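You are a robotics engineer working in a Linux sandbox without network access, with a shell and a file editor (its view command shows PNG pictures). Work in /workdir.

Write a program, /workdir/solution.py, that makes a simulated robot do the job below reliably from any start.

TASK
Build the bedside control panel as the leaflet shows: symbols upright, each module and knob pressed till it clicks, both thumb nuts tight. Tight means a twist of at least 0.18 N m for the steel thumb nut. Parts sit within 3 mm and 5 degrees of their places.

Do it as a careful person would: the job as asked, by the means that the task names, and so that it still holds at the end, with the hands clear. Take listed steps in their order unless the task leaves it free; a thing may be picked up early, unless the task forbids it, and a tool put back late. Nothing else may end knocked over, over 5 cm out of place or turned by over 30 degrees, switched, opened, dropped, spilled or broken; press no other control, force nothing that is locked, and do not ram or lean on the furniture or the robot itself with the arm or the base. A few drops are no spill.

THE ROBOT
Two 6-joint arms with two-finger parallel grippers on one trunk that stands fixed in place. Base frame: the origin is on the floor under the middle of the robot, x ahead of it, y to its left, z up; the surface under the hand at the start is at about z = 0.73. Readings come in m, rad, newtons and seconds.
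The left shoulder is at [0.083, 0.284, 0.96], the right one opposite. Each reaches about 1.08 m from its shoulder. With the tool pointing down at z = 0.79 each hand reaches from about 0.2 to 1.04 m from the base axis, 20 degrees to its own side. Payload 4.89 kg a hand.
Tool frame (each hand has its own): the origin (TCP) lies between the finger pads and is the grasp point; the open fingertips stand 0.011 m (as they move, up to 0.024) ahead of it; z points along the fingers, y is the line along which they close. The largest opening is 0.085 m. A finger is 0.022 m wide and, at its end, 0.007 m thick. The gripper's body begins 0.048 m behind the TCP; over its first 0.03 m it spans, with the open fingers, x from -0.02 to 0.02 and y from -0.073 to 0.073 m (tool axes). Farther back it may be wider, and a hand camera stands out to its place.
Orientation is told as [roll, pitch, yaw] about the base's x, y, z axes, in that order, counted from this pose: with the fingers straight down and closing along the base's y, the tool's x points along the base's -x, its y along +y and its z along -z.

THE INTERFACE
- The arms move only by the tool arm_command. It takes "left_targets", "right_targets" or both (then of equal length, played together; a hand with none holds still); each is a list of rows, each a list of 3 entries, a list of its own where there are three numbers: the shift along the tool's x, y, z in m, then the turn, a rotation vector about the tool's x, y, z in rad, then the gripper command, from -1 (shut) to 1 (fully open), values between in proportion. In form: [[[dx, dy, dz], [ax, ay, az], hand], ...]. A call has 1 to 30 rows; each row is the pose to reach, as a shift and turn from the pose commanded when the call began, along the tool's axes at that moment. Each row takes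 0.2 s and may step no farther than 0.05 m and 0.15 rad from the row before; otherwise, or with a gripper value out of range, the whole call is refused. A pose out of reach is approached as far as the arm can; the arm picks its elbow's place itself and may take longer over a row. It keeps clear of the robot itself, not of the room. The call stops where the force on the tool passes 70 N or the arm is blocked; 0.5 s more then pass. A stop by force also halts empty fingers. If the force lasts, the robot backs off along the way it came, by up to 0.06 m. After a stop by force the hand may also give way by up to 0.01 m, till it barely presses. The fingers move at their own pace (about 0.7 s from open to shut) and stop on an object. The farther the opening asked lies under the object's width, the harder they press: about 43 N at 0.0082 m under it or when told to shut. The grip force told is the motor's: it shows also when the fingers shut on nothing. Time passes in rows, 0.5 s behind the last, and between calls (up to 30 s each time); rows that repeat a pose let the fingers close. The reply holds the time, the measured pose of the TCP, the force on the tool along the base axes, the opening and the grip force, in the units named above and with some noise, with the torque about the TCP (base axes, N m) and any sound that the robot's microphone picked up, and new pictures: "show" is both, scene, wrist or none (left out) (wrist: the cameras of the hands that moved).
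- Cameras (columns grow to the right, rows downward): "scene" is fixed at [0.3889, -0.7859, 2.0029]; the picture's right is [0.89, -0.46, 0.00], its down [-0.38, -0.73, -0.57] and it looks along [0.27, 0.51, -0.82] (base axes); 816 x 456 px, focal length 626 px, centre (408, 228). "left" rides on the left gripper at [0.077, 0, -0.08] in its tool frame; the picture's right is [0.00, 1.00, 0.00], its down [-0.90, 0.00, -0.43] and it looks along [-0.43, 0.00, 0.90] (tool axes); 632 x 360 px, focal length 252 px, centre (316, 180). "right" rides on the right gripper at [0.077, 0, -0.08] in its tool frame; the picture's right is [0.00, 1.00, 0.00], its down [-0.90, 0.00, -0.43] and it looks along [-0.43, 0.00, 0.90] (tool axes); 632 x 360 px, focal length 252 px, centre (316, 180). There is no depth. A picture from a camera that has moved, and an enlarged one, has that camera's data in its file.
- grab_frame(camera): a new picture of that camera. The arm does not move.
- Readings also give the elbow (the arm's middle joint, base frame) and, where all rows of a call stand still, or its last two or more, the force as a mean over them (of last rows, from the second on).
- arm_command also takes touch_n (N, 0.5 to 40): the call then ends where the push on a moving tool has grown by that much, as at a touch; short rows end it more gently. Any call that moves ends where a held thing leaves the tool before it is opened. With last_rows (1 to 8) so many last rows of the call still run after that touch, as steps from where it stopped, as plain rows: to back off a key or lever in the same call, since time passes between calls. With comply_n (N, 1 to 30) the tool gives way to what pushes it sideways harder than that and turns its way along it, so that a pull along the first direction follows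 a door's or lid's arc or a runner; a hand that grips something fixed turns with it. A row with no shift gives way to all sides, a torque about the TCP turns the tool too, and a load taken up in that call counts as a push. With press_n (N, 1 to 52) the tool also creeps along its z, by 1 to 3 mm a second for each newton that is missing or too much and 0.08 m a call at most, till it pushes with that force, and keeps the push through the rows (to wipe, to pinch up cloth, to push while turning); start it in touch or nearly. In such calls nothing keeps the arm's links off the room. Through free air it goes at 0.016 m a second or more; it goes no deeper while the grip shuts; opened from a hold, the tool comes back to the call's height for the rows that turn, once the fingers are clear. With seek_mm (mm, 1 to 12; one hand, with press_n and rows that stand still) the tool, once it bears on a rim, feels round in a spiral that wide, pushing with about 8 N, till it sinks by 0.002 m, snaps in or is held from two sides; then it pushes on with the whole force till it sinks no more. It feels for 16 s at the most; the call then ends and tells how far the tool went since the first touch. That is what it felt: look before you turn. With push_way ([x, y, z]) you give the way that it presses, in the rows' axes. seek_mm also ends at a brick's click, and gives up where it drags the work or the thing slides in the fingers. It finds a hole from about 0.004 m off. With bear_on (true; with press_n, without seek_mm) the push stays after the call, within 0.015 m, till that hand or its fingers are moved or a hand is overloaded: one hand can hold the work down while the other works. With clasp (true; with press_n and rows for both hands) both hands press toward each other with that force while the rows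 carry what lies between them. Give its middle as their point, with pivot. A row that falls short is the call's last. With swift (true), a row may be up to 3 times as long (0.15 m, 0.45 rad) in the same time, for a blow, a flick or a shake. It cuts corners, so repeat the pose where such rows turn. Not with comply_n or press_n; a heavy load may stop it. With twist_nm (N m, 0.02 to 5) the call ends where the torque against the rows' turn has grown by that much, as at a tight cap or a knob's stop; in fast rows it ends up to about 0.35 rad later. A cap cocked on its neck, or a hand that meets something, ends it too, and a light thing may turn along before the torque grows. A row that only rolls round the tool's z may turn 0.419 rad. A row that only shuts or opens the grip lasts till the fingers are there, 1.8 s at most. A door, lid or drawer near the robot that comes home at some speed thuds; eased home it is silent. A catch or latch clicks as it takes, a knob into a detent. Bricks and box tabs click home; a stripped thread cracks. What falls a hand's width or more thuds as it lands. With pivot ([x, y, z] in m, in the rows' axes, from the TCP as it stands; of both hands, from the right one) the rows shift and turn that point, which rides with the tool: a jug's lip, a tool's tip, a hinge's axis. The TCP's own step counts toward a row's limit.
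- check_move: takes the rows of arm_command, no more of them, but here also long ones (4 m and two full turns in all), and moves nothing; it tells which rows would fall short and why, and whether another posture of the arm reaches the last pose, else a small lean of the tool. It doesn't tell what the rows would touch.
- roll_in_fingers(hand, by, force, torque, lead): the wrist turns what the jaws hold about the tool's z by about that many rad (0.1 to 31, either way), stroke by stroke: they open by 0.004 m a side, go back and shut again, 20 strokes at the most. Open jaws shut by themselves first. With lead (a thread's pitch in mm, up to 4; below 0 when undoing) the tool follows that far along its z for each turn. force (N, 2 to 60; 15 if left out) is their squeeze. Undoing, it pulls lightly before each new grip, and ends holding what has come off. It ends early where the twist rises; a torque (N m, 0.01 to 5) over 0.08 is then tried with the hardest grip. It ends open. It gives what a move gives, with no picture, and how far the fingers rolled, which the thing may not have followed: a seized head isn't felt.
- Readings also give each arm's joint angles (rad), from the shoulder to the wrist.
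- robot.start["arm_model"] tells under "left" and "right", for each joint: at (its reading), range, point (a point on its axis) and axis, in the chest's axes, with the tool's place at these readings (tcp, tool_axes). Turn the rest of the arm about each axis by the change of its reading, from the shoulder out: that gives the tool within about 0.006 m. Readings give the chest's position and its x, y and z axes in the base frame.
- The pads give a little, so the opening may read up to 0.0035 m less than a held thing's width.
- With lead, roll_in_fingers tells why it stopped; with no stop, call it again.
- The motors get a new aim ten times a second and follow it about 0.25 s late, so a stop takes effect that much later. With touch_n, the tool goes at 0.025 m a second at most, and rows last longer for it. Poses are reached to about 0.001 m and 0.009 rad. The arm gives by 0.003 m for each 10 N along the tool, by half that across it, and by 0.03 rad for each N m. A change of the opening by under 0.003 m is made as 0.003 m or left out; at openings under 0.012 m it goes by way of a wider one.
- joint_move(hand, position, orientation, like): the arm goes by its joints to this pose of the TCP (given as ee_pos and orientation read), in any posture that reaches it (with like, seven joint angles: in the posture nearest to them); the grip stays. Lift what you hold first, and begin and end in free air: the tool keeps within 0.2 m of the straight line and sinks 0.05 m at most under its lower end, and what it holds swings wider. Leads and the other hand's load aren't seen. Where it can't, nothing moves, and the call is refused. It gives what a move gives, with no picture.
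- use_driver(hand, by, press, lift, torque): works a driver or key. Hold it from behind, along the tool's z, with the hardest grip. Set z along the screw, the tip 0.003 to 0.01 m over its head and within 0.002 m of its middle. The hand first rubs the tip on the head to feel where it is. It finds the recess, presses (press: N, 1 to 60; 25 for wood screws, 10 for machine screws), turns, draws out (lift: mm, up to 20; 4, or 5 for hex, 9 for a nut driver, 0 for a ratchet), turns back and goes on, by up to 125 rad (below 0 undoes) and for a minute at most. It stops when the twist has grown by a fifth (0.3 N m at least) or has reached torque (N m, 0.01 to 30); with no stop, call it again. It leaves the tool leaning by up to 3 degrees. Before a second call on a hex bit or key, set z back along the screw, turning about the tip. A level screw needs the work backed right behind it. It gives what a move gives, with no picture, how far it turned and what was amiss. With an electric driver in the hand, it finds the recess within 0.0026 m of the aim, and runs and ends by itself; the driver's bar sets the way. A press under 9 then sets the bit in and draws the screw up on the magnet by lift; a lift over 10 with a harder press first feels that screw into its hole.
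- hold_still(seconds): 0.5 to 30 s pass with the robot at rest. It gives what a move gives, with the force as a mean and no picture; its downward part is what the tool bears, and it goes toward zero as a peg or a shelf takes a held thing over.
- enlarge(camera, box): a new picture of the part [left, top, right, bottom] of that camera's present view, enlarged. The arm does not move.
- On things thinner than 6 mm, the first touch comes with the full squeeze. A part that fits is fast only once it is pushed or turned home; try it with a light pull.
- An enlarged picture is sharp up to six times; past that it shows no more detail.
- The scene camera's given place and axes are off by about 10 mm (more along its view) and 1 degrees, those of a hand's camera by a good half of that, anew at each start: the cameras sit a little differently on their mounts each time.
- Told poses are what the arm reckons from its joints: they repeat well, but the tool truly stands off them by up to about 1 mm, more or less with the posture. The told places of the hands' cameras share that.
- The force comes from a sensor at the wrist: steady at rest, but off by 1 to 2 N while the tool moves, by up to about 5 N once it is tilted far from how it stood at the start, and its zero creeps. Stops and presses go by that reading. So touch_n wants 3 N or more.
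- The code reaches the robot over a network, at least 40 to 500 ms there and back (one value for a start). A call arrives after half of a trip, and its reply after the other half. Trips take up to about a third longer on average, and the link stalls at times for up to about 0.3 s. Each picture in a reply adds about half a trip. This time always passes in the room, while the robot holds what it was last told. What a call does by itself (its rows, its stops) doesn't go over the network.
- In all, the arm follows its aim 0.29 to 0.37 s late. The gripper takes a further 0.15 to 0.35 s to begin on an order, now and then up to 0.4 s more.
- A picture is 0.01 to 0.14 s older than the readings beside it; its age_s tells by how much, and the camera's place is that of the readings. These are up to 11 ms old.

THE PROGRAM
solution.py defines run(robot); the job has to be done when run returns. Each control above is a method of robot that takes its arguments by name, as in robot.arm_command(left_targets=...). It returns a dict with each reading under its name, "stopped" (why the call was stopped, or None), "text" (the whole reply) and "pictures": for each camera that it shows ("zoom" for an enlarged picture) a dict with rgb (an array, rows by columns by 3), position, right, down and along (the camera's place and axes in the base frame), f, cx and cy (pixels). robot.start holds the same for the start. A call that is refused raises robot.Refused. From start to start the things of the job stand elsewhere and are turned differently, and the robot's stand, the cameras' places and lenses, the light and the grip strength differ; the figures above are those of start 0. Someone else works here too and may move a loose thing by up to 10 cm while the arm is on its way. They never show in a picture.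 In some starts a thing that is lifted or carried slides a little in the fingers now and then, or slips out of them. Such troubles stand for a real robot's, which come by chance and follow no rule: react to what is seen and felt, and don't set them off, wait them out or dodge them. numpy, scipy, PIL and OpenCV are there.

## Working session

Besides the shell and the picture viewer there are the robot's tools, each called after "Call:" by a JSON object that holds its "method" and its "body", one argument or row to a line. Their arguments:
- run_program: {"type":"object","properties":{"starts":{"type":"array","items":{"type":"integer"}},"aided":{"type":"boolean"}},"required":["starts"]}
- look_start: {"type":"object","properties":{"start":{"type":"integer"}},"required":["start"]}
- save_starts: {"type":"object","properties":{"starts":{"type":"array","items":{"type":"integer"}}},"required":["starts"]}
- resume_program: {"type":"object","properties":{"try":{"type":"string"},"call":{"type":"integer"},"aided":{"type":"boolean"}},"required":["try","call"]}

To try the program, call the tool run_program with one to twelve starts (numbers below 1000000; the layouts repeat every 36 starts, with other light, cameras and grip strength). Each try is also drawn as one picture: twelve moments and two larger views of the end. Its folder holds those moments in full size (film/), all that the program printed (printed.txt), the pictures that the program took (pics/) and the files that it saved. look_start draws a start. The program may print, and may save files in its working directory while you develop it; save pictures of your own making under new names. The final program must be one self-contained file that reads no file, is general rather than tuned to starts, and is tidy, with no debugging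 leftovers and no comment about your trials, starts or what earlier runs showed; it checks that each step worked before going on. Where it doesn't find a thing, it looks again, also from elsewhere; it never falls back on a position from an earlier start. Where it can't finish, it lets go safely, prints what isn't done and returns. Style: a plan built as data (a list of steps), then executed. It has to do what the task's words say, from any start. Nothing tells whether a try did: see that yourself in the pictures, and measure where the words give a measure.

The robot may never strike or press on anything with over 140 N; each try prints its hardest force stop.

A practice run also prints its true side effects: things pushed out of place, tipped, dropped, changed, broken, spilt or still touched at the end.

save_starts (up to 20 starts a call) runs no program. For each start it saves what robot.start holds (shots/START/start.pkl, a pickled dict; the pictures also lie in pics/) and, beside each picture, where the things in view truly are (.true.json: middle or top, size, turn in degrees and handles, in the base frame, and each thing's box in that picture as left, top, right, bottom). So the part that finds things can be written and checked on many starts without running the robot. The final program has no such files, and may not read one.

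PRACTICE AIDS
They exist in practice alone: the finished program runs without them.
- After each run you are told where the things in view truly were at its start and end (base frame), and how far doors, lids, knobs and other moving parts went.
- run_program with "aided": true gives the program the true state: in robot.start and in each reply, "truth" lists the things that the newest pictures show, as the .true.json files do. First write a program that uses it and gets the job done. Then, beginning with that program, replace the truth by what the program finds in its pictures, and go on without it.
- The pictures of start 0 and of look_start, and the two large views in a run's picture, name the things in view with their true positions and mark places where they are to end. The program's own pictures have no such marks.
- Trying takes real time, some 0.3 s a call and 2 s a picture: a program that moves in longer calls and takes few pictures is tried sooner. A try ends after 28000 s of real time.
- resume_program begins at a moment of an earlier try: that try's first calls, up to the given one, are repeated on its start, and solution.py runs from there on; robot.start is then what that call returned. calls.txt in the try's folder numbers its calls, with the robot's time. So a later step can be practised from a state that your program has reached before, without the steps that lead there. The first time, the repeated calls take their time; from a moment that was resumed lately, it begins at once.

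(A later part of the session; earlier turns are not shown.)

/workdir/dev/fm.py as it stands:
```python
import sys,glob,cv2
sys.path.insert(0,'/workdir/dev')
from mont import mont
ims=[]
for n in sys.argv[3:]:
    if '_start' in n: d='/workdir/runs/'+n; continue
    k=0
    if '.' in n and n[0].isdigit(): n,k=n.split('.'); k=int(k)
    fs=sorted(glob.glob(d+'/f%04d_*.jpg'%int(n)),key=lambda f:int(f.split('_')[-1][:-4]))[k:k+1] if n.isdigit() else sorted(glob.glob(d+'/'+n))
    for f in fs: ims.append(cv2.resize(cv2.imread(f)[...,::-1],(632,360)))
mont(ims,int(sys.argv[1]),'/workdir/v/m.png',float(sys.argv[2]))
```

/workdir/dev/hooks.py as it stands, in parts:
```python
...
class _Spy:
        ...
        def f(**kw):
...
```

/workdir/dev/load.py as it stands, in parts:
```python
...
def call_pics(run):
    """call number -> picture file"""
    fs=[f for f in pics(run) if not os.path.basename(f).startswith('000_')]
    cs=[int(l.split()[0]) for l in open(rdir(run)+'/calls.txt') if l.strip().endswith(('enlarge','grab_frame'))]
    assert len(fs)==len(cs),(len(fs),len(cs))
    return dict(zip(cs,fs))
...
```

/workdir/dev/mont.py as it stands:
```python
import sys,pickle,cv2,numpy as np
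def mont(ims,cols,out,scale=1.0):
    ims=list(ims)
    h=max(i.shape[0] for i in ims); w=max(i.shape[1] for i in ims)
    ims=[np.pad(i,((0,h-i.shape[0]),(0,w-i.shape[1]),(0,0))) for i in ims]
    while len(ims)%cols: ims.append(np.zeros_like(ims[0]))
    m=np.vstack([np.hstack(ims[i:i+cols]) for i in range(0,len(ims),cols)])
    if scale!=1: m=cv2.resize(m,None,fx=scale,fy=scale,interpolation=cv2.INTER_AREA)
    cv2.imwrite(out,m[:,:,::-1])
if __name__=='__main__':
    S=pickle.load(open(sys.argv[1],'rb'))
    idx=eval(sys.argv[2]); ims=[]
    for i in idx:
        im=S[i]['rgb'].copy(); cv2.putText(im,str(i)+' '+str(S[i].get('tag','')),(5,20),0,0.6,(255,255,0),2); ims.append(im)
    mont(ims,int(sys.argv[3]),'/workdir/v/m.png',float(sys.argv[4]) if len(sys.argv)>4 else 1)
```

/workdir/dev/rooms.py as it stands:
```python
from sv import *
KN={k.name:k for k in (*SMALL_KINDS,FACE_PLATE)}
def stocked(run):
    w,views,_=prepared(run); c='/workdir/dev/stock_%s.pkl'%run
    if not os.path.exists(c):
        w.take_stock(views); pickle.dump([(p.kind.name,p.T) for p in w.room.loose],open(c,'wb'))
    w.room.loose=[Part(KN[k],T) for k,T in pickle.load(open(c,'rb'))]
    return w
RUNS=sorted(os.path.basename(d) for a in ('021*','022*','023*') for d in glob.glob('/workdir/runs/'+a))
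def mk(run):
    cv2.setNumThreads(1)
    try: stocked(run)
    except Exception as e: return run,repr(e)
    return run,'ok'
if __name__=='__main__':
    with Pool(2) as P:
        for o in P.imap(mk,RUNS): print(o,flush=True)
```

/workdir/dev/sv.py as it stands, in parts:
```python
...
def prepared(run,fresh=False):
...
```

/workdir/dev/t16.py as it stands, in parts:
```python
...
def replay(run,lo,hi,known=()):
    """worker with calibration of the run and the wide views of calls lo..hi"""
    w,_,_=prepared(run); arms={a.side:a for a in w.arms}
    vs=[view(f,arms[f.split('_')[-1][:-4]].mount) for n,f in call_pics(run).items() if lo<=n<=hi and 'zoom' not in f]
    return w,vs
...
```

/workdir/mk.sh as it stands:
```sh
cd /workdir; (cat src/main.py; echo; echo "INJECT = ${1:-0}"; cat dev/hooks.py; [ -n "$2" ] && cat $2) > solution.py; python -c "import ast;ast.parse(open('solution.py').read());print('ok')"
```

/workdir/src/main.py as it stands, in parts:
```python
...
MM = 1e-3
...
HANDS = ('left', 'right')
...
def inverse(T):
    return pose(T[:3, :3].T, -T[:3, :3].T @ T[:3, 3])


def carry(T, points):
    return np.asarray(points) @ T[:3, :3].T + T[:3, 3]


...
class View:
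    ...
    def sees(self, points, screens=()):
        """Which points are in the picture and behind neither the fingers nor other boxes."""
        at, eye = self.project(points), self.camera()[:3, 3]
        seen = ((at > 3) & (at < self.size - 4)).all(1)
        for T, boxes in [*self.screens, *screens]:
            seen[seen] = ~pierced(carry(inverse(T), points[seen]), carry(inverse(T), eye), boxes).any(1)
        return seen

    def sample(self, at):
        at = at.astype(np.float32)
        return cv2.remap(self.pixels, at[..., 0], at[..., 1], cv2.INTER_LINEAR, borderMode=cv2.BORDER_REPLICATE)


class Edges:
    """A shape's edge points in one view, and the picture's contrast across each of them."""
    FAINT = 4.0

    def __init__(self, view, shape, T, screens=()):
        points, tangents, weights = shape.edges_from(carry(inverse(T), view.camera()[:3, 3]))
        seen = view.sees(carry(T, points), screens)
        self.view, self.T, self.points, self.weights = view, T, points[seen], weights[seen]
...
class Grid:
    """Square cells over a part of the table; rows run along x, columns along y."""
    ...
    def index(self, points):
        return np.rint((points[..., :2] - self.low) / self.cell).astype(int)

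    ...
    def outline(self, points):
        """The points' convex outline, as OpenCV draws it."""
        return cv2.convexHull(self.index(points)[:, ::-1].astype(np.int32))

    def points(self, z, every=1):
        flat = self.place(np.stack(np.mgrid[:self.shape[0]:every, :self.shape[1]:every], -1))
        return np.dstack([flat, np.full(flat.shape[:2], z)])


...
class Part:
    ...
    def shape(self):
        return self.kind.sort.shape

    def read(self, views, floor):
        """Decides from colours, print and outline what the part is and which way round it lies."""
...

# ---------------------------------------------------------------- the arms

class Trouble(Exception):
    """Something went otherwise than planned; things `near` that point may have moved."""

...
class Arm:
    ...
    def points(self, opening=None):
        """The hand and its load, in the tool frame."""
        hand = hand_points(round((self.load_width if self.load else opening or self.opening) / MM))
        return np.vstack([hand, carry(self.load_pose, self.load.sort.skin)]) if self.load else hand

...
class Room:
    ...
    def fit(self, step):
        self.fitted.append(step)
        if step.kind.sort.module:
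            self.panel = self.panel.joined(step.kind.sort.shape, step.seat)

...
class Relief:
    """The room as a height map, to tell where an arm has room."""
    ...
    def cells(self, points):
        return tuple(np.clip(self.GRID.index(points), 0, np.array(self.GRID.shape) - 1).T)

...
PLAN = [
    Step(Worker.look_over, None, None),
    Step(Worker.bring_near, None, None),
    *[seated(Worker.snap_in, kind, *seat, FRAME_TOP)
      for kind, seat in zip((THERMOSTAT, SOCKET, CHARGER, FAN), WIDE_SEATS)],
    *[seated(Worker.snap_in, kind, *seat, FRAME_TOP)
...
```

```bash
cd /workdir; grep -v on_rim runs/023_start120/log.txt | sed -n 200,250p | cut -c1-170; ls runs/023_start120/f02[12]*; python dev/fm.py 2 1 023_start120 226 227 245 262
```

```text
[208 452]     lower from [  0.4   0.7 -70.4] short 4.3 off [ 0.5 -0. ] 0.1 deg
[209 453]     l {} [0.5849, -0.0108, 0.7617] F [1.1, 1.0, -2.5] Tz 0.08 w 0.0524   
[210 455]   set down (0.5750 0.0000 0.7433)
[212 457]    inspect SWITCH sup 0.81 d [ 1.3 -1.7  0.1] w [-0.  -0.   0.6] (0.5768 -0.0017 0.7433)
[212 457]    read True reading lamp switch (0.5768 -0.0017 0.7433) up[0 0 1] sup 0.82 [-2.1, 11.4]
[213 462]     l {'touch_n': 6} [0.5769, -0.0013, 0.7682] F [0.3, 0.5, 0.1] Tz 0.01 w 0.0551   
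[213 462]     lower from [  1.2  -1.3 -51.4] short -0.2 off [0.2 0.4] 0.3 deg
[214 464]     l {} [0.577, -0.0013, 0.7682] F [0.3, 0.4, 0.3] Tz 0.01 w 0.0445   
[215 466]   picked reading lamp switch left cost 0.1 hold z [-0. -0. -1.] y [0. 1. 0.] up [0. 0. 1.]
[215 466] INJECT reading lamp switch 5 7
[217 470]     l {} [0.7489, 0.0229, 0.8384] F [0.0, 0.5, 0.3] Tz 0.0 w 0.0   
[217 470] TROUBLE the reading lamp switch slipped out of the fingers (0.7489 0.0229 0.8384)
[218 471]     l {} [0.7489, 0.0229, 0.8384] F [0.2, 0.4, 0.5] Tz 0.01 w 0.0099   
[224 481] stock 13 cpu 63
[224 481]       fan speed knob (0.8946 -0.1102 0.7379) up[0 0 1] sup 0.92 [1.4, 14.0]
[224 481]       maid call switch (0.6195 0.1444 0.7402) up[1 0 0] sup 0.96 [-4.2, 7.0]
[224 481]       ceiling light switch (0.6961 0.1438 0.7403) up[1 0 0] sup 0.96 [1.4, 5.3]
[224 481]       steel thumb nut (0.6130 0.1255 0.7421) up[1 0 0] sup 0.57 [10.7, 13.7]
[226 489]    measure_base PANEL sup 0.93 d [-0.7 -0.8  0.2] w [-0. -0. -0.] (0.7818 -0.0672 0.7294)
[227 489]    sits SWITCH sup 0.61 d [ 2.3 -2.8  2. ] w [-0.1 -0.1  0. ] (0.7501 0.0192 0.7621)
[229 493]    inspect SWITCH sup 0.95 d [-0.1 -0.3  0.6] w [-0.   0.   0.3] (0.9822 0.2060 0.7409)
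[229 493]    read True reading lamp switch (0.9821 0.2060 0.7409) up[1 0 0] sup 0.94 [-1.5, 11.5]
[230 499]     l {'touch_n': 6} [0.966, 0.2059, 0.7566] F [1.6, 0.4, 3.8] Tz 0.0 w 0.054   
[230 499]     lower from [ -1.7   0.3 -64.8] short 0.3 off [-0.8  0.2] 0.4 deg
[231 501]     l {} [0.9659, 0.2059, 0.7566] F [1.5, 0.3, 3.8] Tz 0.02 w 0.0445   
[232 502]   picked reading lamp switch left cost 1.0 hold z [-0.71  0.   -0.71] y [0. 1. 0.] up [0. 0. 1.]
[234 506]    measure_load SWITCH sup 0.86 d [-0.   0.3  1.5] w [-0.1 -0.1  0.3] (0.5759 -0.0262 0.8101)
[234 506]    measure_load SWITCH sup 0.86 d [-0.1  0.2  1.3] w [-0.1 -0.1  0.3] (0.5760 -0.0262 0.8102)
[234 506]    measure_load SWITCH sup 0.98 d [3.5 0.3 4. ] w [-0.2 13.5  0.3] (0.5725 -0.0267 0.8076)
[234 506]    measure_load SWITCH sup 0.86 d [-0.1  0.2  1.2] w [-0.1 -0.1  0.3] (0.5760 -0.0262 0.8103)
[235 511]     l {'touch_n': 4} [0.5899, -0.0222, 0.7604] F [2.2, 0.6, -2.6] Tz 0.03 w 0.0445 stopped in row 20 (left hand): the force on the tool changed by as much as wa
[235 511]     lower from [ -0.9   1.4 -71. ] short 4.4 off [-0.2  0.3] 0.2 deg
[236 512]     l {} [0.5899, -0.0222, 0.7604] F [2.0, 0.7, -3.3] Tz 0.02 w 0.0524   
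[237 514]   set down (0.5750 -0.0250 0.7433)
[239 516]    inspect SWITCH sup 0.85 d [-0.1  0.   0.1] w [ 0.  -0.   0.2] (0.5746 -0.0247 0.7434)
[239 516]    read True reading lamp switch (0.5746 -0.0248 0.7434) up[0 0 1] sup 0.84 [-1.8, 10.6]
[240 521]     l {'touch_n': 6} [0.5746, -0.0245, 0.768] F [1.0, 0.6, 0.1] Tz 0.01 w 0.0551   
[240 521]     lower from [  0.4   0.5 -51.9] short -0.4 off [0.  0.3] 0.1 deg
[241 523]     l {} [0.5746, -0.0246, 0.7682] F [0.9, 0.5, 0.0] Tz 0.01 w 0.0445   
[242 524]   picked reading lamp switch left cost 0.2 hold z [-0. -0. -1.] y [0. 1. 0.] up [0. 0. 1.]
[244 528]    measure_base PANEL sup 0.94 d [-0.  -0.2 -0. ] w [-0.  -0.  -0.1] (0.7818 -0.0675 0.7292)
[245 528]    measure_load SWITCH sup 0.98 d [ 0.3 -0.3 -0.5] w [-0.  -2.6  0.2] (0.7477 0.0221 0.8137)
[245 528]    measure_load SWITCH sup 0.98 d [ 0.3 -0.4 -0.5] w [-0.  -2.6  0.2] (0.7477 0.0221 0.8137)
[245 528]    measure_load SWITCH sup 0.98 d [ 0.9 -0.4 -1.4] w [ 0.1 -2.8  0.2] (0.7477 0.0227 0.8146)
[245 528]    measure_load SWITCH sup 0.98 d [ 0.9 -0.3 -1.4] w [ 0.1 -2.8  0.2] (0.7477 0.0227 0.8146)
[246 528]    hand print readin 0.49
[246 528]    hand print readin 0.49
[247 531]     l {'touch_n': 6} [0.7485, 0.0204, 0.822] F [1.0, 0.7, -0.2] Tz 0.0 w 0.0445 stopped in row 6 (left hand): the force on the tool changed by as much as was as
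[247 531]     lower from [  0.1  -1.4 -40.5] short 24.3 off [ 0.3 -0. ] 0.2 deg
[247 531] TROUBLE something lies on the seat of the reading lamp switch (0.7478 0.0218 0.7552)
[254 542] stock 12 cpu 70
runs/023_start120/f0212_1080.jpg
runs/023_start120/f0224_1081.jpg
runs/023_start120/f0224_1082.jpg
runs/023_start120/f0224_1083.jpg
runs/023_start120/f0224_1084.jpg
runs/023_start120/f0224_1085.jpg
runs/023_start120/f0224_1086.jpg
runs/023_start120/f0224_1087.jpg
runs/023_start120/f0224_1088.jpg
runs/023_start120/f0224_1089.jpg
runs/023_start120/f0224_1090.jpg
runs/023_start120/f0224_1091.jpg
runs/023_start120/f0224_1092.jpg
runs/023_start120/f0224_1093.jpg
runs/023_start120/f0224_1094.jpg
runs/023_start120/f0224_1095.jpg
runs/023_start120/f0224_1096.jpg
runs/023_start120/f0224_1097.jpg
runs/023_start120/f0224_1098.jpg
runs/023_start120/f0224_1099.jpg
runs/023_start120/f0224_1100.jpg
runs/023_start120/f0224_1101.jpg
runs/023_start120/f0224_1102.jpg
runs/023_start120/f0224_1103.jpg
runs/023_start120/f0224_1104.jpg
runs/023_start120/f0224_1105.jpg
runs/023_start120/f0224_1106.jpg
runs/023_start120/f0224_1107.jpg
runs/023_start120/f0224_1108.jpg
runs/023_start120/f0224_1109.jpg
runs/023_start120/f0224_1110.jpg
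runs/023_start120/f0224_1111.jpg
runs/023_start120/f0224_1112.jpg
runs/023_start120/f0224_1113.jpg
runs/023_start120/f0224_1114.jpg
runs/023_start120/f0224_1115.jpg
runs/023_start120/f0224_1116.jpg
runs/023_start120/f0224_1117.jpg
runs/023_start120/f0224_1118.jpg
runs/023_start120/f0224_1119.jpg
runs/023_start120/f0224_1120.jpg
runs/023_start120/f0224_1121.jpg
runs/023_start120/f0224_1122.jpg
runs/023_start120/f0224_1123.jpg
runs/023_start120/f0224_1124.jpg
runs/023_start120/f0224_1125.jpg
runs/023_start120/f0224_1126.jpg
runs/023_start120/f0224_1127.jpg
runs/023_start120/f0224_1128.jpg
runs/023_start120/f0224_1129.jpg
runs/023_start120/f0224_1130.jpg
runs/023_start120/f0224_1131.jpg
runs/023_start120/f0224_1132.jpg
runs/023_start120/f0224_1133.jpg
runs/023_start120/f0224_1134.jpg
runs/023_start120/f0224_1135.jpg
runs/023_start120/f0224_1136.jpg
runs/023_start120/f0224_1137.jpg
runs/023_start120/f0224_1138.jpg
runs/023_start120/f0224_1139.jpg
runs/023_start120/f0224_1140.jpg
runs/023_start120/f0224_1141.jpg
runs/023_start120/f0224_1142.jpg
runs/023_start120/f0224_1143.jpg
runs/023_start120/f0224_1144.jpg
runs/023_start120/f0224_1145.jpg
runs/023_start120/f0224_1146.jpg
runs/023_start120/f0224_1147.jpg
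runs/023_start120/f0224_1148.jpg
runs/023_start120/f0224_1149.jpg
runs/023_start120/f0224_1150.jpg
runs/023_start120/f0224_1151.jpg
runs/023_start120/f0224_1152.jpg
runs/023_start120/f0224_1153.jpg
runs/023_start120/f0224_1154.jpg
runs/023_start120/f0224_1155.jpg
runs/023_start120/f0224_1156.jpg
runs/023_start120/f0224_1157.jpg
runs/023_start120/f0224_1158.jpg
runs/023_start120/f0224_1159.jpg
runs/023_start120/f0224_1160.jpg
runs/023_start120/f0224_1161.jpg
runs/023_start120/f0224_1162.jpg
runs/023_start120/f0224_1163.jpg
runs/023_start120/f0224_1164.jpg
runs/023_start120/f0224_1165.jpg
runs/023_start120/f0224_1166.jpg
runs/023_start120/f0224_1167.jpg
runs/023_start120/f0224_1168.jpg
runs/023_start120/f0224_1169.jpg
runs/023_start120/f0224_1170.jpg
runs/023_start120/f0224_1171.jpg
runs/023_start120/f0224_1172.jpg
runs/023_start120/f0224_1173.jpg
runs/023_start120/f0224_1174.jpg
runs/023_start120/f0224_1175.jpg
runs/023_start120/f0224_1176.jpg
runs/023_start120/f0224_1177.jpg
runs/023_start120/f0224_1178.jpg
runs/023_start120/f0224_1179.jpg
runs/023_start120/f0224_1180.jpg
runs/023_start120/f0224_1181.jpg
runs/023_start120/f0224_1182.jpg
runs/023_start120/f0224_1183.jpg
runs/023_start120/f0224_1184.jpg
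runs/023_start120/f0224_1185.jpg
runs/023_start120/f0224_1186.jpg
runs/023_start120/f0224_1187.jpg
runs/023_start120/f0224_1188.jpg
runs/023_start120/f0224_1189.jpg
runs/023_start120/f0224_1190.jpg
runs/023_start120/f0224_1191.jpg
runs/023_start120/f0224_1192.jpg
runs/023_start120/f0224_1193.jpg
runs/023_start120/f0224_1194.jpg
runs/023_start120/f0224_1195.jpg
runs/023_start120/f0224_1196.jpg
runs/023_start120/f0224_1197.jpg
runs/023_start120/f0224_1198.jpg
runs/023_start120/f0224_1199.jpg
runs/023_start120/f0224_1200.jpg
runs/023_start120/f0224_1201.jpg
runs/023_start120/f0224_1202.jpg
runs/023_start120/f0224_1203.jpg
runs/023_start120/f0224_1204.jpg
runs/023_start120/f0224_1205.jpg
runs/023_start120/f0224_1206.jpg
runs/023_start120/f0224_1207.jpg
runs/023_start120/f0224_1208.jpg
runs/023_start120/f0224_1209.jpg
runs/023_start120/f0224_1210.jpg
runs/023_start120/f0224_1211.jpg
runs/023_start120/f0224_1212.jpg
runs/023_start120/f0224_1213.jpg
runs/023_start120/f0224_1214.jpg
runs/023_start120/f0224_1215.jpg
runs/023_start120/f0224_1216.jpg
runs/023_start120/f0224_1217.jpg
runs/023_start120/f0224_1218.jpg
runs/023_start120/f0224_1219.jpg
runs/023_start120/f0224_1220.jpg
runs/023_start120/f0224_1221.jpg
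runs/023_start120/f0224_1222.jpg
runs/023_start120/f0224_1223.jpg
runs/023_start120/f0224_1224.jpg
runs/023_start120/f0224_1225.jpg
runs/023_start120/f0224_1226.jpg
runs/023_start120/f0224_1227.jpg
runs/023_start120/f0224_1228.jpg
runs/023_start120/f0224_1229.jpg
runs/023_start120/f0224_1230.jpg
runs/023_start120/f0224_1231.jpg
runs/023_start120/f0224_1232.jpg
runs/023_start120/f0224_1233.jpg
runs/023_start120/f0224_1234.jpg
runs/023_start120/f0224_1235.jpg
runs/023_start120/f0224_1236.jpg
runs/023_start120/f0224_1237.jpg
runs/023_start120/f0224_1238.jpg
runs/023_start120/f0224_1239.jpg
runs/023_start120/f0224_1240.jpg
runs/023_start120/f0224_1241.jpg
runs/023_start120/f0224_1242.jpg
runs/023_start120/f0224_1243.jpg
runs/023_start120/f0224_1244.jpg
runs/023_start120/f0224_1245.jpg
runs/023_start120/f0224_1246.jpg
runs/023_start120/f0224_1247.jpg
runs/023_start120/f0224_1248.jpg
runs/023_start120/f0224_1249.jpg
runs/023_start120/f0224_1250.jpg
runs/023_start120/f0224_1251.jpg
runs/023_start120/f0224_1252.jpg
runs/023_start120/f0224_1253.jpg
runs/023_start120/f0224_1254.jpg
runs/023_start120/f0224_1255.jpg
runs/023_start120/f0224_1256.jpg
runs/023_start120/f0224_1257.jpg
runs/023_start120/f0224_1258.jpg
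runs/023_start120/f0224_1259.jpg
runs/023_start120/f0224_1260.jpg
runs/023_start120/f0224_1261.jpg
runs/023_start120/f0224_1262.jpg
runs/023_start120/f0224_1263.jpg
runs/023_start120/f0224_1264.jpg
runs/023_start120/f0224_1265.jpg
runs/023_start120/f0224_1266.jpg
runs/023_start120/f0224_1267.jpg
runs/023_start120/f0224_1268.jpg
runs/023_start120/f0224_1269.jpg
runs/023_start120/f0224_1270.jpg
runs/023_start120/f0224_1271.jpg
runs/023_start120/f0224_1272.jpg
runs/023_start120/f0224_1273.jpg
runs/023_start120/f0224_1274.jpg
runs/023_start120/f0224_1275.jpg
runs/023_start120/f0224_1276.jpg
runs/023_start120/f0224_1277.jpg
runs/023_start120/f0224_1278.jpg
runs/023_start120/f0224_1279.jpg
runs/023_start120/f0224_1280.jpg
runs/023_start120/f0224_1281.jpg
runs/023_start120/f0224_1282.jpg
runs/023_start120/f0224_1283.jpg
runs/023_start120/f0224_1284.jpg
runs/023_start120/f0224_1285.jpg
runs/023_start120/f0224_1286.jpg
runs/023_start120/f0224_1287.jpg
runs/023_start120/f0224_1288.jpg
runs/023_start120/f0224_1289.jpg
runs/023_start120/f0224_1290.jpg
runs/023_start120/f0224_1291.jpg
runs/023_start120/f0224_1292.jpg
runs/023_start120/f0224_1293.jpg
runs/023_start120/f0224_1294.jpg
runs/023_start120/f0224_1295.jpg
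runs/023_start120/f0224_1296.jpg
runs/023_start120/f0224_1297.jpg
runs/023_start120/f0224_1298.jpg
runs/023_start120/f0224_1299.jpg
runs/023_start120/f0224_1300.jpg
runs/023_start120/f0224_1301.jpg
runs/023_start120/f0224_1302.jpg
runs/023_start120/f0224_1303.jpg
runs/023_start120/f0224_1304.jpg
runs/023_start120/f0224_1305.jpg
runs/023_start120/f0224_1306.jpg
runs/023_start120/f0224_1307.jpg
runs/023_start120/f0224_1308.jpg
runs/023_start120/f0224_1309.jpg
runs/023_start120/f0224_1310.jpg
runs/023_start120/f0224_1311.jpg
runs/023_start120/f0224_1312.jpg
runs/023_start120/f0224_1313.jpg
runs/023_start120/f0224_1314.jpg
runs/023_start120/f0226_1315.jpg
runs/023_start120/f0227_1316.jpg
runs/023_start120/f0229_1317.jpg
```

View /workdir/v/m.png

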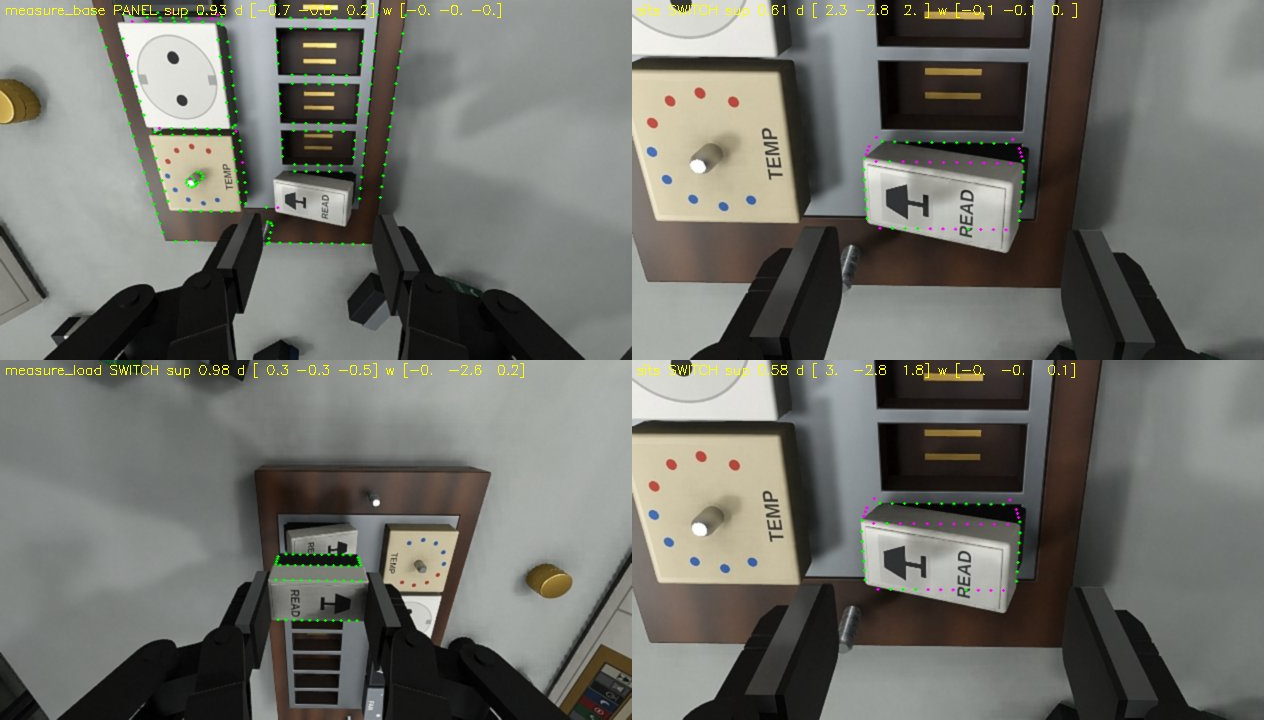

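```bash
cd /workdir; grep -v on_rim runs/023_start125/log.txt | grep -E "INJECT|TROUBLE|STEP|stock" | cut -c1-170 | head -30; cd dev;  export OMP_NUM_THREADS=1 OPENBLAS_NUM_THREADS=1; cat > t19.py <<'EOF'
from rooms import *
from t16 import replay
import time
def laid_flat(view, grid, z):
    camera = view.camera()
    lens = np.array([[view.focal, 0, view.centre[0]], [0, view.focal, view.centre[1]], [0, 0, 1]])
    plane = np.column_stack([Y * grid.cell, X * grid.cell, [*grid.low, z] - camera[:3, 3]])
    return lens @ camera[:3, :3].T @ plane
def heights_in(views, grid, floor):
    best, height = np.zeros(grid.shape, np.float32), np.zeros(grid.shape, np.float32)
    size=grid.shape[::-1]
    for h in np.arange(-0.004, 0.09, 0.002):
        coarse=grid.points(floor+h,6)
        total=energy=count=0
        for view in views:
            seen=cv2.resize(cv2.erode(view.sees(coarse.reshape(-1,3)).reshape(coarse.shape[:2]).astype(np.float32),None),size)
            flat=cv2.warpPerspective(np.sqrt(view.pixels+8)*24,laid_flat(view,grid,floor+h),size,flags=cv2.INTER_LINEAR | cv2.WARP_INVERSE_MAP, borderMode=cv2.BORDER_REPLICATE)
            d=(flat-cv2.GaussianBlur(flat,(0,0),2))
            e=cv2.GaussianBlur((d*d).sum(2),(0,0),2.5)
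            d*=(seen/np.sqrt(e+NOISE**2))[...,None]
            total=total+d; energy=energy+(d*d).sum(2); count=count+seen
        score=cv2.GaussianBlur((total*total).sum(2)-energy,(0,0),2.5)/np.maximum(count*(count-1),6)
        height[score>best]=h; best=np.maximum(best,score)
    return best,height
NOISE=4
def show(w,vs,centre,half=.13):
    grid=Grid(np.array(centre)-half,np.array(centre)+half,1*MM); t=time.process_time()
    best,height=heights_in(vs,grid,w.room.floor); t=time.process_time()-t
    rel=Relief(w.room); P=grid.points(w.room.floor); known=rel.ample[rel.cells(P)].T
    flat=cv2.warpPerspective(vs[0].pixels,laid_flat(vs[0],grid,w.room.floor+.035),grid.shape[::-1],flags=cv2.INTER_LINEAR | cv2.WARP_INVERSE_MAP).astype(np.uint8)
    hm=cv2.applyColorMap((height/.09*255).clip(0,255).astype(np.uint8),cv2.COLORMAP_TURBO)[...,::-1]
    print(len(vs),'cpu',t)
    return [flat,np.dstack([(best*255).clip(0,255).astype(np.uint8)]*3),hm*(best>.6)[...,None].astype(np.uint8),hm*((best>.6)&(height>known+.002))[...,None].astype(np.uint8)]
if __name__=='__main__':
    ims=[]
    for run,lo,hi,nfit,c in (('023_start120',219,224,4,(.76,0)),('023_start120',249,254,4,(.76,0)),('023_start125',int(sys.argv[1]),int(sys.argv[2]),0,(.68,.02))):
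        w,vs=replay(run,lo,hi)
        for s in PLAN[2:2+nfit]: w.room.fit(s)
        ims+=show(w,vs,c)
    mont(ims,4,'/workdir/v/m.png',1.2)
EOF
```

```text
[0 0] STEP look_over None cpu 0 mem 107
[59 115] stock 17 cpu 27
[59 115] STEP bring_near None cpu 27 mem 223
[59 115] STEP snap_in thermostat module cpu 27 mem 223
[66 152] TROUBLE the thermostat module slipped out of the fingers (0.5596 -0.0660 0.8266)
[74 170] stock 17 cpu 29
[99 208] stock 18 cpu 60
[99 208] TROUBLE the thermostat module is not to be seen None
[125 274] stock 25 cpu 88
[125 274] TROUBLE the thermostat module is not to be seen None
[151 339] stock 24 cpu 122
[151 339] TROUBLE the thermostat module is not to be seen None
[177 405] stock 22 cpu 152
[177 405] TROUBLE the thermostat module is not to be seen None
[203 472] stock 22 cpu 178
[203 472] TROUBLE the thermostat module is not to be seen None
[229 534] stock 21 cpu 207
[229 534] TROUBLE the thermostat module is not to be seen None
[229 534] TROUBLE the work ends None
```

```bash
cd /workdir; grep -v on_rim runs/023_start125/log.txt | sed -n 26,45p | cut -c1-170;  cd dev;  export OMP_NUM_THREADS=1 OPENBLAS_NUM_THREADS=1; python t19.py 67 74
```

```text
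[59 115] STEP snap_in thermostat module cpu 27 mem 223
[62 140]    inspect DIAL sup 0.89 d [ 0.3 -0.6 -0.3] w [ 0.   0.  -0.1] (0.9738 0.2508 0.7430)
[62 140]    read True thermostat module (0.9738 0.2508 0.7430) up[0 0 1] sup 0.89 [0.7, 6.1]
[63 145]     l {'touch_n': 6} [0.971, 0.2564, 0.7584] F [0.5, 0.4, -0.8] Tz 0.02 w 0.0545   
[63 145]     lower from [  0.3  -0.7 -62.1] short 0.6 off [-0.4 -0. ] 0.5 deg
[64 147]     l {} [0.9709, 0.2565, 0.7587] F [0.4, 0.4, -0.6] Tz 0.01 w 0.0444   
[65 149]   picked thermostat module left cost 0.4 hold z [ 0.38  0.   -0.92] y [0. 1. 0.] up [0. 0. 1.]
[66 152]     l {} [0.5596, -0.066, 0.8266] F [0.4, 0.8, -0.7] Tz 0.0 w 0.0076 stopped in row 12 (left hand): the held thing left the tool; the commanded pose is now the m
[66 152] TROUBLE the thermostat module slipped out of the fingers (0.5596 -0.0660 0.8266)
[67 153]     l {} [0.5596, -0.066, 0.8265] F [0.1, 0.4, -0.6] Tz 0.03 w 0.0181   
[74 170] stock 17 cpu 29
[74 170]       fan speed knob (0.5865 0.0232 0.7368) up[0 0 1] sup 0.97 [3.6, 15.2]
[74 170]       night light switch (0.5831 0.0847 0.7403) up[1 0 0] sup 0.96 [8.1, 15.0]
[74 170]       fan speed knob (0.5887 0.0737 0.7414) up[1 0 0] sup 0.64 [7.2, 17.9]
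[99 208] stock 18 cpu 60
[99 208]       face plate (0.7815 -0.4293 0.7291) up[0 0 1] sup 1.00 [0.0]
[99 208]       socket module (0.8480 0.0400 0.7437) up[0 0 1] sup 0.87 [-4.0, 4.5]
[99 208]       thermostat knob (0.8559 -0.1612 0.7376) up[0 0 1] sup 0.92 [2.7, 14.3]
[99 208]       reading lamp switch (0.7822 0.2681 0.7408) up[1 0 0] sup 0.91 [2.5, 6.3]
[99 208]       maid call switch (0.7403 0.4470 0.7408) up[1 0 0] sup 0.97 [4.8, 10.8]
3 cpu 0.9736015240000001
3 cpu 0.8399742119999998
3 cpu 0.8277046879999999
```

View /workdir/v/m.png

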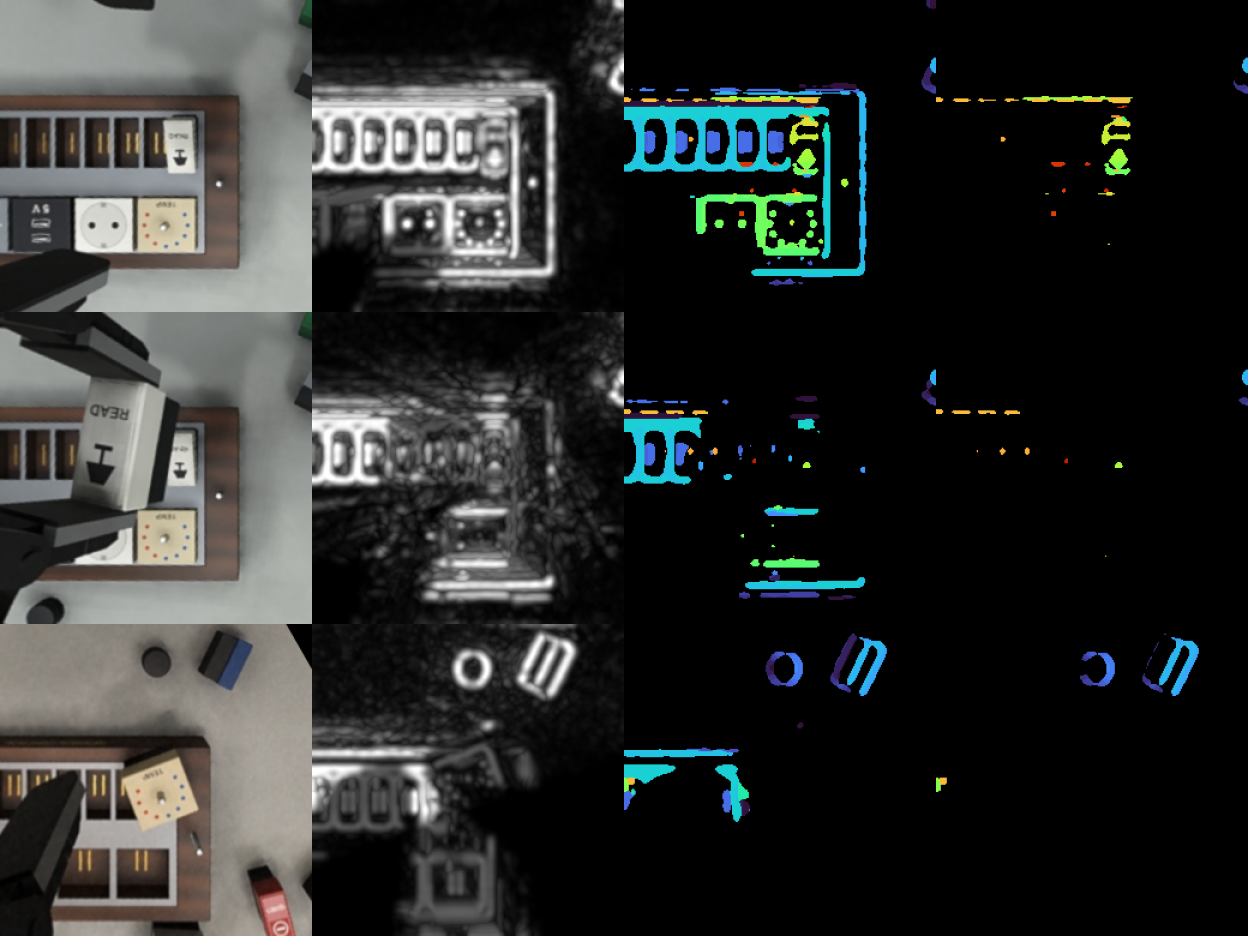

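```bash
cd /workdir; cp src/main.py dev/main_v2.py; python - <<'EOF'
import re
s=open('src/main.py').read()
def rep(a,b,n=1):
    global s
    assert s.count(a)==n,(s.count(a),a)
    s=s.replace(a,b)

# shared warp
rep('''        return cv2.remap(self.pixels, at[..., 0], at[..., 1], cv2.INTER_LINEAR, borderMode=cv2.BORDER_REPLICATE)
''','''        return cv2.remap(self.pixels, at[..., 0], at[..., 1], cv2.INTER_LINEAR, borderMode=cv2.BORDER_REPLICATE)

    def laid_flat(self, corner, cell, size):
        """The picture as it falls on level cells from this corner on; rows run along x, columns along y."""
        camera = self.camera()
        lens = np.array([[self.focal, 0, self.centre[0]], [0, self.focal, self.centre[1]], [0, 0, 1]])
        plane = np.column_stack([Y * cell, X * cell, corner - camera[:3, 3]])
        return cv2.warpPerspective(self.pixels, lens @ camera[:3, :3].T @ plane, size,
                                   flags=cv2.INTER_LINEAR | cv2.WARP_INVERSE_MAP, borderMode=cv2.BORDER_REPLICATE)
''')
rep('''        lens = np.array([[view.focal, 0, view.centre[0]], [0, view.focal, view.centre[1]], [0, 0, 1]])
        plane = np.column_stack([Y * grid.cell, X * grid.cell, coarse[top, left] - camera[:3, 3]])
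        flat = cv2.warpPerspective(view.pixels, lens @ camera[:3, :3].T @ plane, size,
                                   flags=cv2.INTER_LINEAR | cv2.WARP_INVERSE_MAP, borderMode=cv2.BORDER_REPLICATE)
        flat = cv2.GaussianBlur(flat, (0, 0), 0.6)
''','''        flat = cv2.GaussianBlur(view.laid_flat(coarse[top, left], grid.cell, size), (0, 0), 0.6)
''')
rep('''

# ---------------------------------------------------------------- the arms
''','''

def agreement(views, grid, z):
    """How well the patterns of the views agree on the level plane z, from 0 to 1; it takes three views."""
    coarse, size = grid.points(z, 6), grid.shape[::-1]
    total = squares = count = 0
    for view in views:
        seen = view.sees(coarse.reshape(-1, 3)).reshape(coarse.shape[:2])
        seen = cv2.resize(cv2.erode(seen.astype(np.float32), None), size)
        flat = np.sqrt(view.laid_flat(coarse[0, 0], grid.cell, size) + 8) * 24
        flat -= cv2.GaussianBlur(flat, (0, 0), 2)
        flat *= (seen / np.sqrt(cv2.GaussianBlur((flat ** 2).sum(2), (0, 0), 2.5) + Edges.FAINT ** 2))[..., None]
        total, squares, count = total + flat, squares + (flat ** 2).sum(2), count + seen
    return cv2.GaussianBlur((total ** 2).sum(2) - squares, (0, 0), 2.5) / np.maximum(count * (count - 1), 6)


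def find_stray(views, grid, known, floor):
    """Points on the biggest thing of a part's size that stands above the `known` heights; None if there is none."""
    levels = np.arange(-4, 92, 2) * MM
    scores = np.array([agreement(views, grid, floor + level) for level in levels])
    explained = (scores * (levels[:, None, None] < known + 3 * MM)).max(0)
    odd = scores.max(0) > np.maximum(explained + 0.2, 0.5)
    points = grid.points(floor) + levels[scores.argmax(0), None] * Z
    count, labels = cv2.connectedComponents(cv2.dilate(odd.astype(np.uint8), np.ones((9, 9))))
    for blob in sorted((points[odd & (labels == i)] for i in range(1, count)), key=len, reverse=True):
        blob = blob[abs(blob[:, 2] - np.median(blob[:, 2])) < 16 * MM]
        if len(blob) > 100 and 12 * MM < min(cv2.minAreaRect(blob[:, :2].astype(np.float32))[1]) < 65 * MM:
            return blob
    return None


# ---------------------------------------------------------------- the arms
''')
open('src/main.py','w').write(s)
EOF
cd dev; cat > t19.py <<'EOF'
from rooms import *
import time
def show(w,vs,centre,half=.17):
    grid=Grid(np.array(centre)-half,np.array(centre)+half,1*MM); t=time.process_time(); floor=w.room.floor
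    rel=Relief(w.room); P=grid.points(floor); known=rel.ample[rel.cells(P)].T
    blob=find_stray(vs,grid,known,floor); t=time.process_time()-t
    levels = np.arange(-4, 92, 2) * MM
    scores = np.array([agreement(vs, grid, floor + level) for level in levels])
    explained = (scores * (levels[:, None, None] < known + 3 * MM)).max(0); best=scores.max(0); height=levels[scores.argmax(0)]
    odd = best > np.maximum(explained + 0.2, 0.5)
    flat=vs[0].laid_flat(P[0,0]+Z*(.035 if blob is None else np.median(blob[:,2])-floor),grid.cell,grid.shape[::-1]).astype(np.uint8)
    if blob is not None: cv2.polylines(flat,[grid.outline(blob)],True,(0,255,0))
    hm=cv2.applyColorMap((height/.09*255).clip(0,255).astype(np.uint8),cv2.COLORMAP_TURBO)[...,::-1]
    print(len(vs),'cpu',t,blob is not None and (len(blob),blob.mean(0).round(3)))
    return [flat,np.dstack([(best*255).clip(0,255).astype(np.uint8)]*3),hm*(best>.5)[...,None].astype(np.uint8),hm*odd[...,None].astype(np.uint8)]
if __name__=='__main__':
    ims=[]
    for run,lo,hi,nfit,c in (('023_start120',219,224,4,(.76,0)),('023_start120',45,59,0,None),('022_start112',45,59,0,None)):
        w=stocked(run); arms={a.side:a for a in w.arms}
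        vs=[view(f,arms[f.split('_')[-1][:-4]].mount) for n,f in call_pics(run).items() if lo<=n<=hi and 'zoom' not in f][-5:]
        for s in PLAN[2:2+nfit]: w.room.fit(s)
        ims+=show(w,vs,c or w.room.base[:2,3])
    mont(ims,4,'/workdir/v/m.png',.9)
EOF
export OMP_NUM_THREADS=1 OPENBLAS_NUM_THREADS=1; python t19.py
```

```text
3 cpu 1.6355678710000001 (725, array([0.752, 0.02 , 0.776]))
5 cpu 2.4220460169999996 (208, array([0.82 , 0.022, 0.777]))
5 cpu 2.3874260760000006 (696, array([ 0.44 , -0.095,  0.778]))
```

View /workdir/v/m.png

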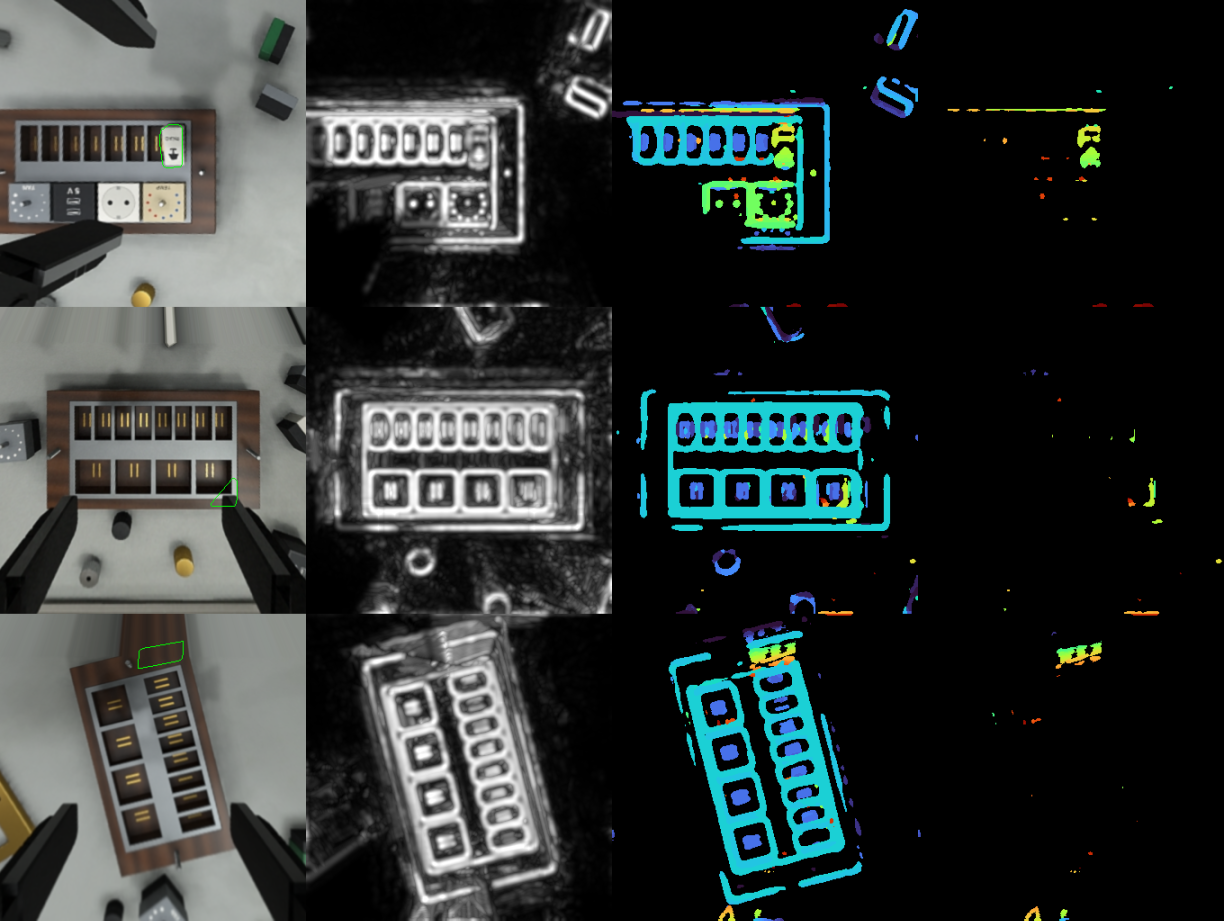

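```bash
cd /workdir; python - <<'EOF'
s=open('src/main.py').read()
a=s.index('def find_stray('); b=s.index('# ---------------------------------------------------------------- the arms')
s=s[:a]+'''def find_stray(views, grid, known, floor):
    """Points on the biggest thing of a part's size that stands above the `known` heights; None if there is none."""
    levels = floor + np.arange(-4, 92, 2) * MM
    scores = np.array([agreement(views, grid, z) for z in levels])
    best, points = scores.max(0), grid.points(0) + levels[scores.argmax(0), None] * Z
    odd = (best > 0.5) & (points[..., 2] > floor + known + 3 * MM)
    doubts = 0
    for view in views:  # a real point hides what lies behind it
        eye, rays = view.camera()[:3, 3], points[odd] - view.camera()[:3, 3]
        behind = eye + rays * ((levels[:, None] - eye[2]) / rays[:, 2])[..., None]
        rows, columns = np.moveaxis(np.clip(grid.index(behind), 0, np.array(grid.shape) - 1), -1, 0)
        rivals = scores[np.arange(len(levels))[:, None], rows, columns] * (abs(levels[:, None] - points[odd][:, 2]) > 9 * MM)
        doubts += rivals.max(0, initial=0) > best[odd] - 0.05
    odd[odd] = doubts < 2
    count, labels = cv2.connectedComponents(cv2.dilate(odd.astype(np.uint8), np.ones((11, 11))))
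    for blob in sorted((points[odd & (labels == i)] for i in range(1, count)), key=len, reverse=True):
        blob = blob[abs(blob[:, 2] - np.median(blob[:, 2])) < 16 * MM]
        if len(blob) > 100 and 12 * MM < min(cv2.minAreaRect(blob[:, :2].astype(np.float32))[1]) < 65 * MM:
            return blob
    return None


'''+s[b:]
open('src/main.py','w').write(s)
EOF
cd dev; cat > t20.py <<'EOF'
from rooms import *
def stray(w,vs,centre,half=.17):
    grid=Grid(np.array(centre)-half,np.array(centre)+half,1*MM); floor=w.room.floor
    rel=Relief(w.room); P=grid.points(floor); known=rel.ample[rel.cells(P)].T
    blob=find_stray(vs,grid,known,floor)
    return None if blob is None else (len(blob),blob.mean(0).round(3),carry(inverse(w.room.base),blob.mean(0)).round(3))
def job(run):
    cv2.setNumThreads(1)
    if run=='021_start5': return ''
    w=stocked(run); _,views,_=prepared(run); arms={a.side:a for a in w.arms}
    out=run
    for side in HANDS:
        vs=[v for v in views if side in v.name][-5:]
        for v in vs: v.mount=arms[side].mount
        out+=' '+str(stray(w,vs,w.room.base[:2,3]))
    return out
if __name__=='__main__':
    w=stocked('023_start120'); arms={a.side:a for a in w.arms}
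    for s in PLAN[2:6]: w.room.fit(s)
    print(stray(w,[view(f,arms[f.split('_')[-1][:-4]].mount) for n,f in call_pics('023_start120').items() if 219<=n<=224],(.76,0)))
    with Pool(2) as P:
        for o in P.imap(job,RUNS): print(o,flush=True)
EOF
export OMP_NUM_THREADS=1 OPENBLAS_NUM_THREADS=1; python t20.py
```

```text
(712, array([0.754, 0.02 , 0.776]), array([-0.086, -0.029,  0.047]))
Still running in the background as job /tmp/bash_jobs.1000/f2b8dde296c7 (pid 5525).
```

```bash
cat /tmp/bash_jobs.1000/f2b8dde296c7/stdout /tmp/bash_jobs.1000/f2b8dde296c7/stderr; top -b -n1 | head -12; kill -- -$(cat /tmp/bash_jobs.1000/f2b8dde296c7/pid)
```

```text
(712, array([0.754, 0.02 , 0.776]), array([-0.086, -0.029,  0.047]))
top - 22:34:07 up  5:10,  0 users,  load average: 0.00, 0.07, 0.28
Tasks: 84 total, 1 running, 83 sleep, 0 d-sleep, 0 stopped, 0 zombie
%Cpu(s):  0.0 us,  0.0 sy,  0.0 ni, 97.6 id,  0.0 wa,  0.0 hi,  0.0 si,  2.4 st 
MiB Mem :   3984.7 total,   3601.9 free,    420.6 used,    172.4 buff/cache     
MiB Swap:      0.0 total,      0.0 free,      0.0 used.   3564.2 avail Mem 

  PID USER      PR  NI    VIRT    RES    SHR S  %CPU  %MEM     TIME+ COMMAND
    1 root      10 -10   65444  13520   9996 S   0.0   0.3   0:59.83 process_a+
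    2 root      20   0       0      0      0 S   0.0   0.0   0:00.00 kthreadd
    3 root      20   0       0      0      0 S   0.0   0.0   0:00.00 pool_work+
    4 root       0 -20       0      0      0 I   0.0   0.0   0:00.00 kworker/R+
    5 root       0 -20       0      0      0 I   0.0   0.0   0:00.00 kworker/R+
```

```bash
cd /workdir/dev; echo "cv2.setNumThreads(0)" >> load.py; export OMP_NUM_THREADS=1 OPENBLAS_NUM_THREADS=1; timeout 400 python t20.py
```

```text
(712, array([0.754, 0.02 , 0.776]), array([-0.086, -0.029,  0.047]))
021_start1 None (300, array([1.023, 0.101, 0.775]), array([-0.121,  0.14 ,  0.046]))
021_start16 None None
021_start2 None None
021_start22 None None
021_start26 None (268, array([ 0.846, -0.234,  0.741]), array([-0.124,  0.157,  0.012]))
021_start32 None None
021_start35 None None

022_start111 None (214, array([0.896, 0.044, 0.814]), array([-0.069,  0.143,  0.084]))
022_start112 (364, array([ 0.723, -0.09 ,  0.773]), array([-0.156,  0.026,  0.045])) (131, array([ 0.728, -0.145,  0.787]), array([-0.148,  0.08 ,  0.059]))
022_start113 None None
022_start114 None None
022_start115 None None
022_start116 None None
022_start117 None (351, array([ 0.89 , -0.102,  0.764]), array([0.034, 0.168, 0.036]))
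022_start118 None (171, array([ 0.95 , -0.12 ,  0.774]), array([0.038, 0.16 , 0.047]))
023_start119 None None
023_start120 None None
023_start121 None (179, array([0.79 , 0.008, 0.791]), array([0.039, 0.18 , 0.062]))
023_start122 (157, array([0.697, 0.007, 0.783]), array([-0.159, -0.051,  0.055])) None
023_start123 None None
023_start125 None None
```

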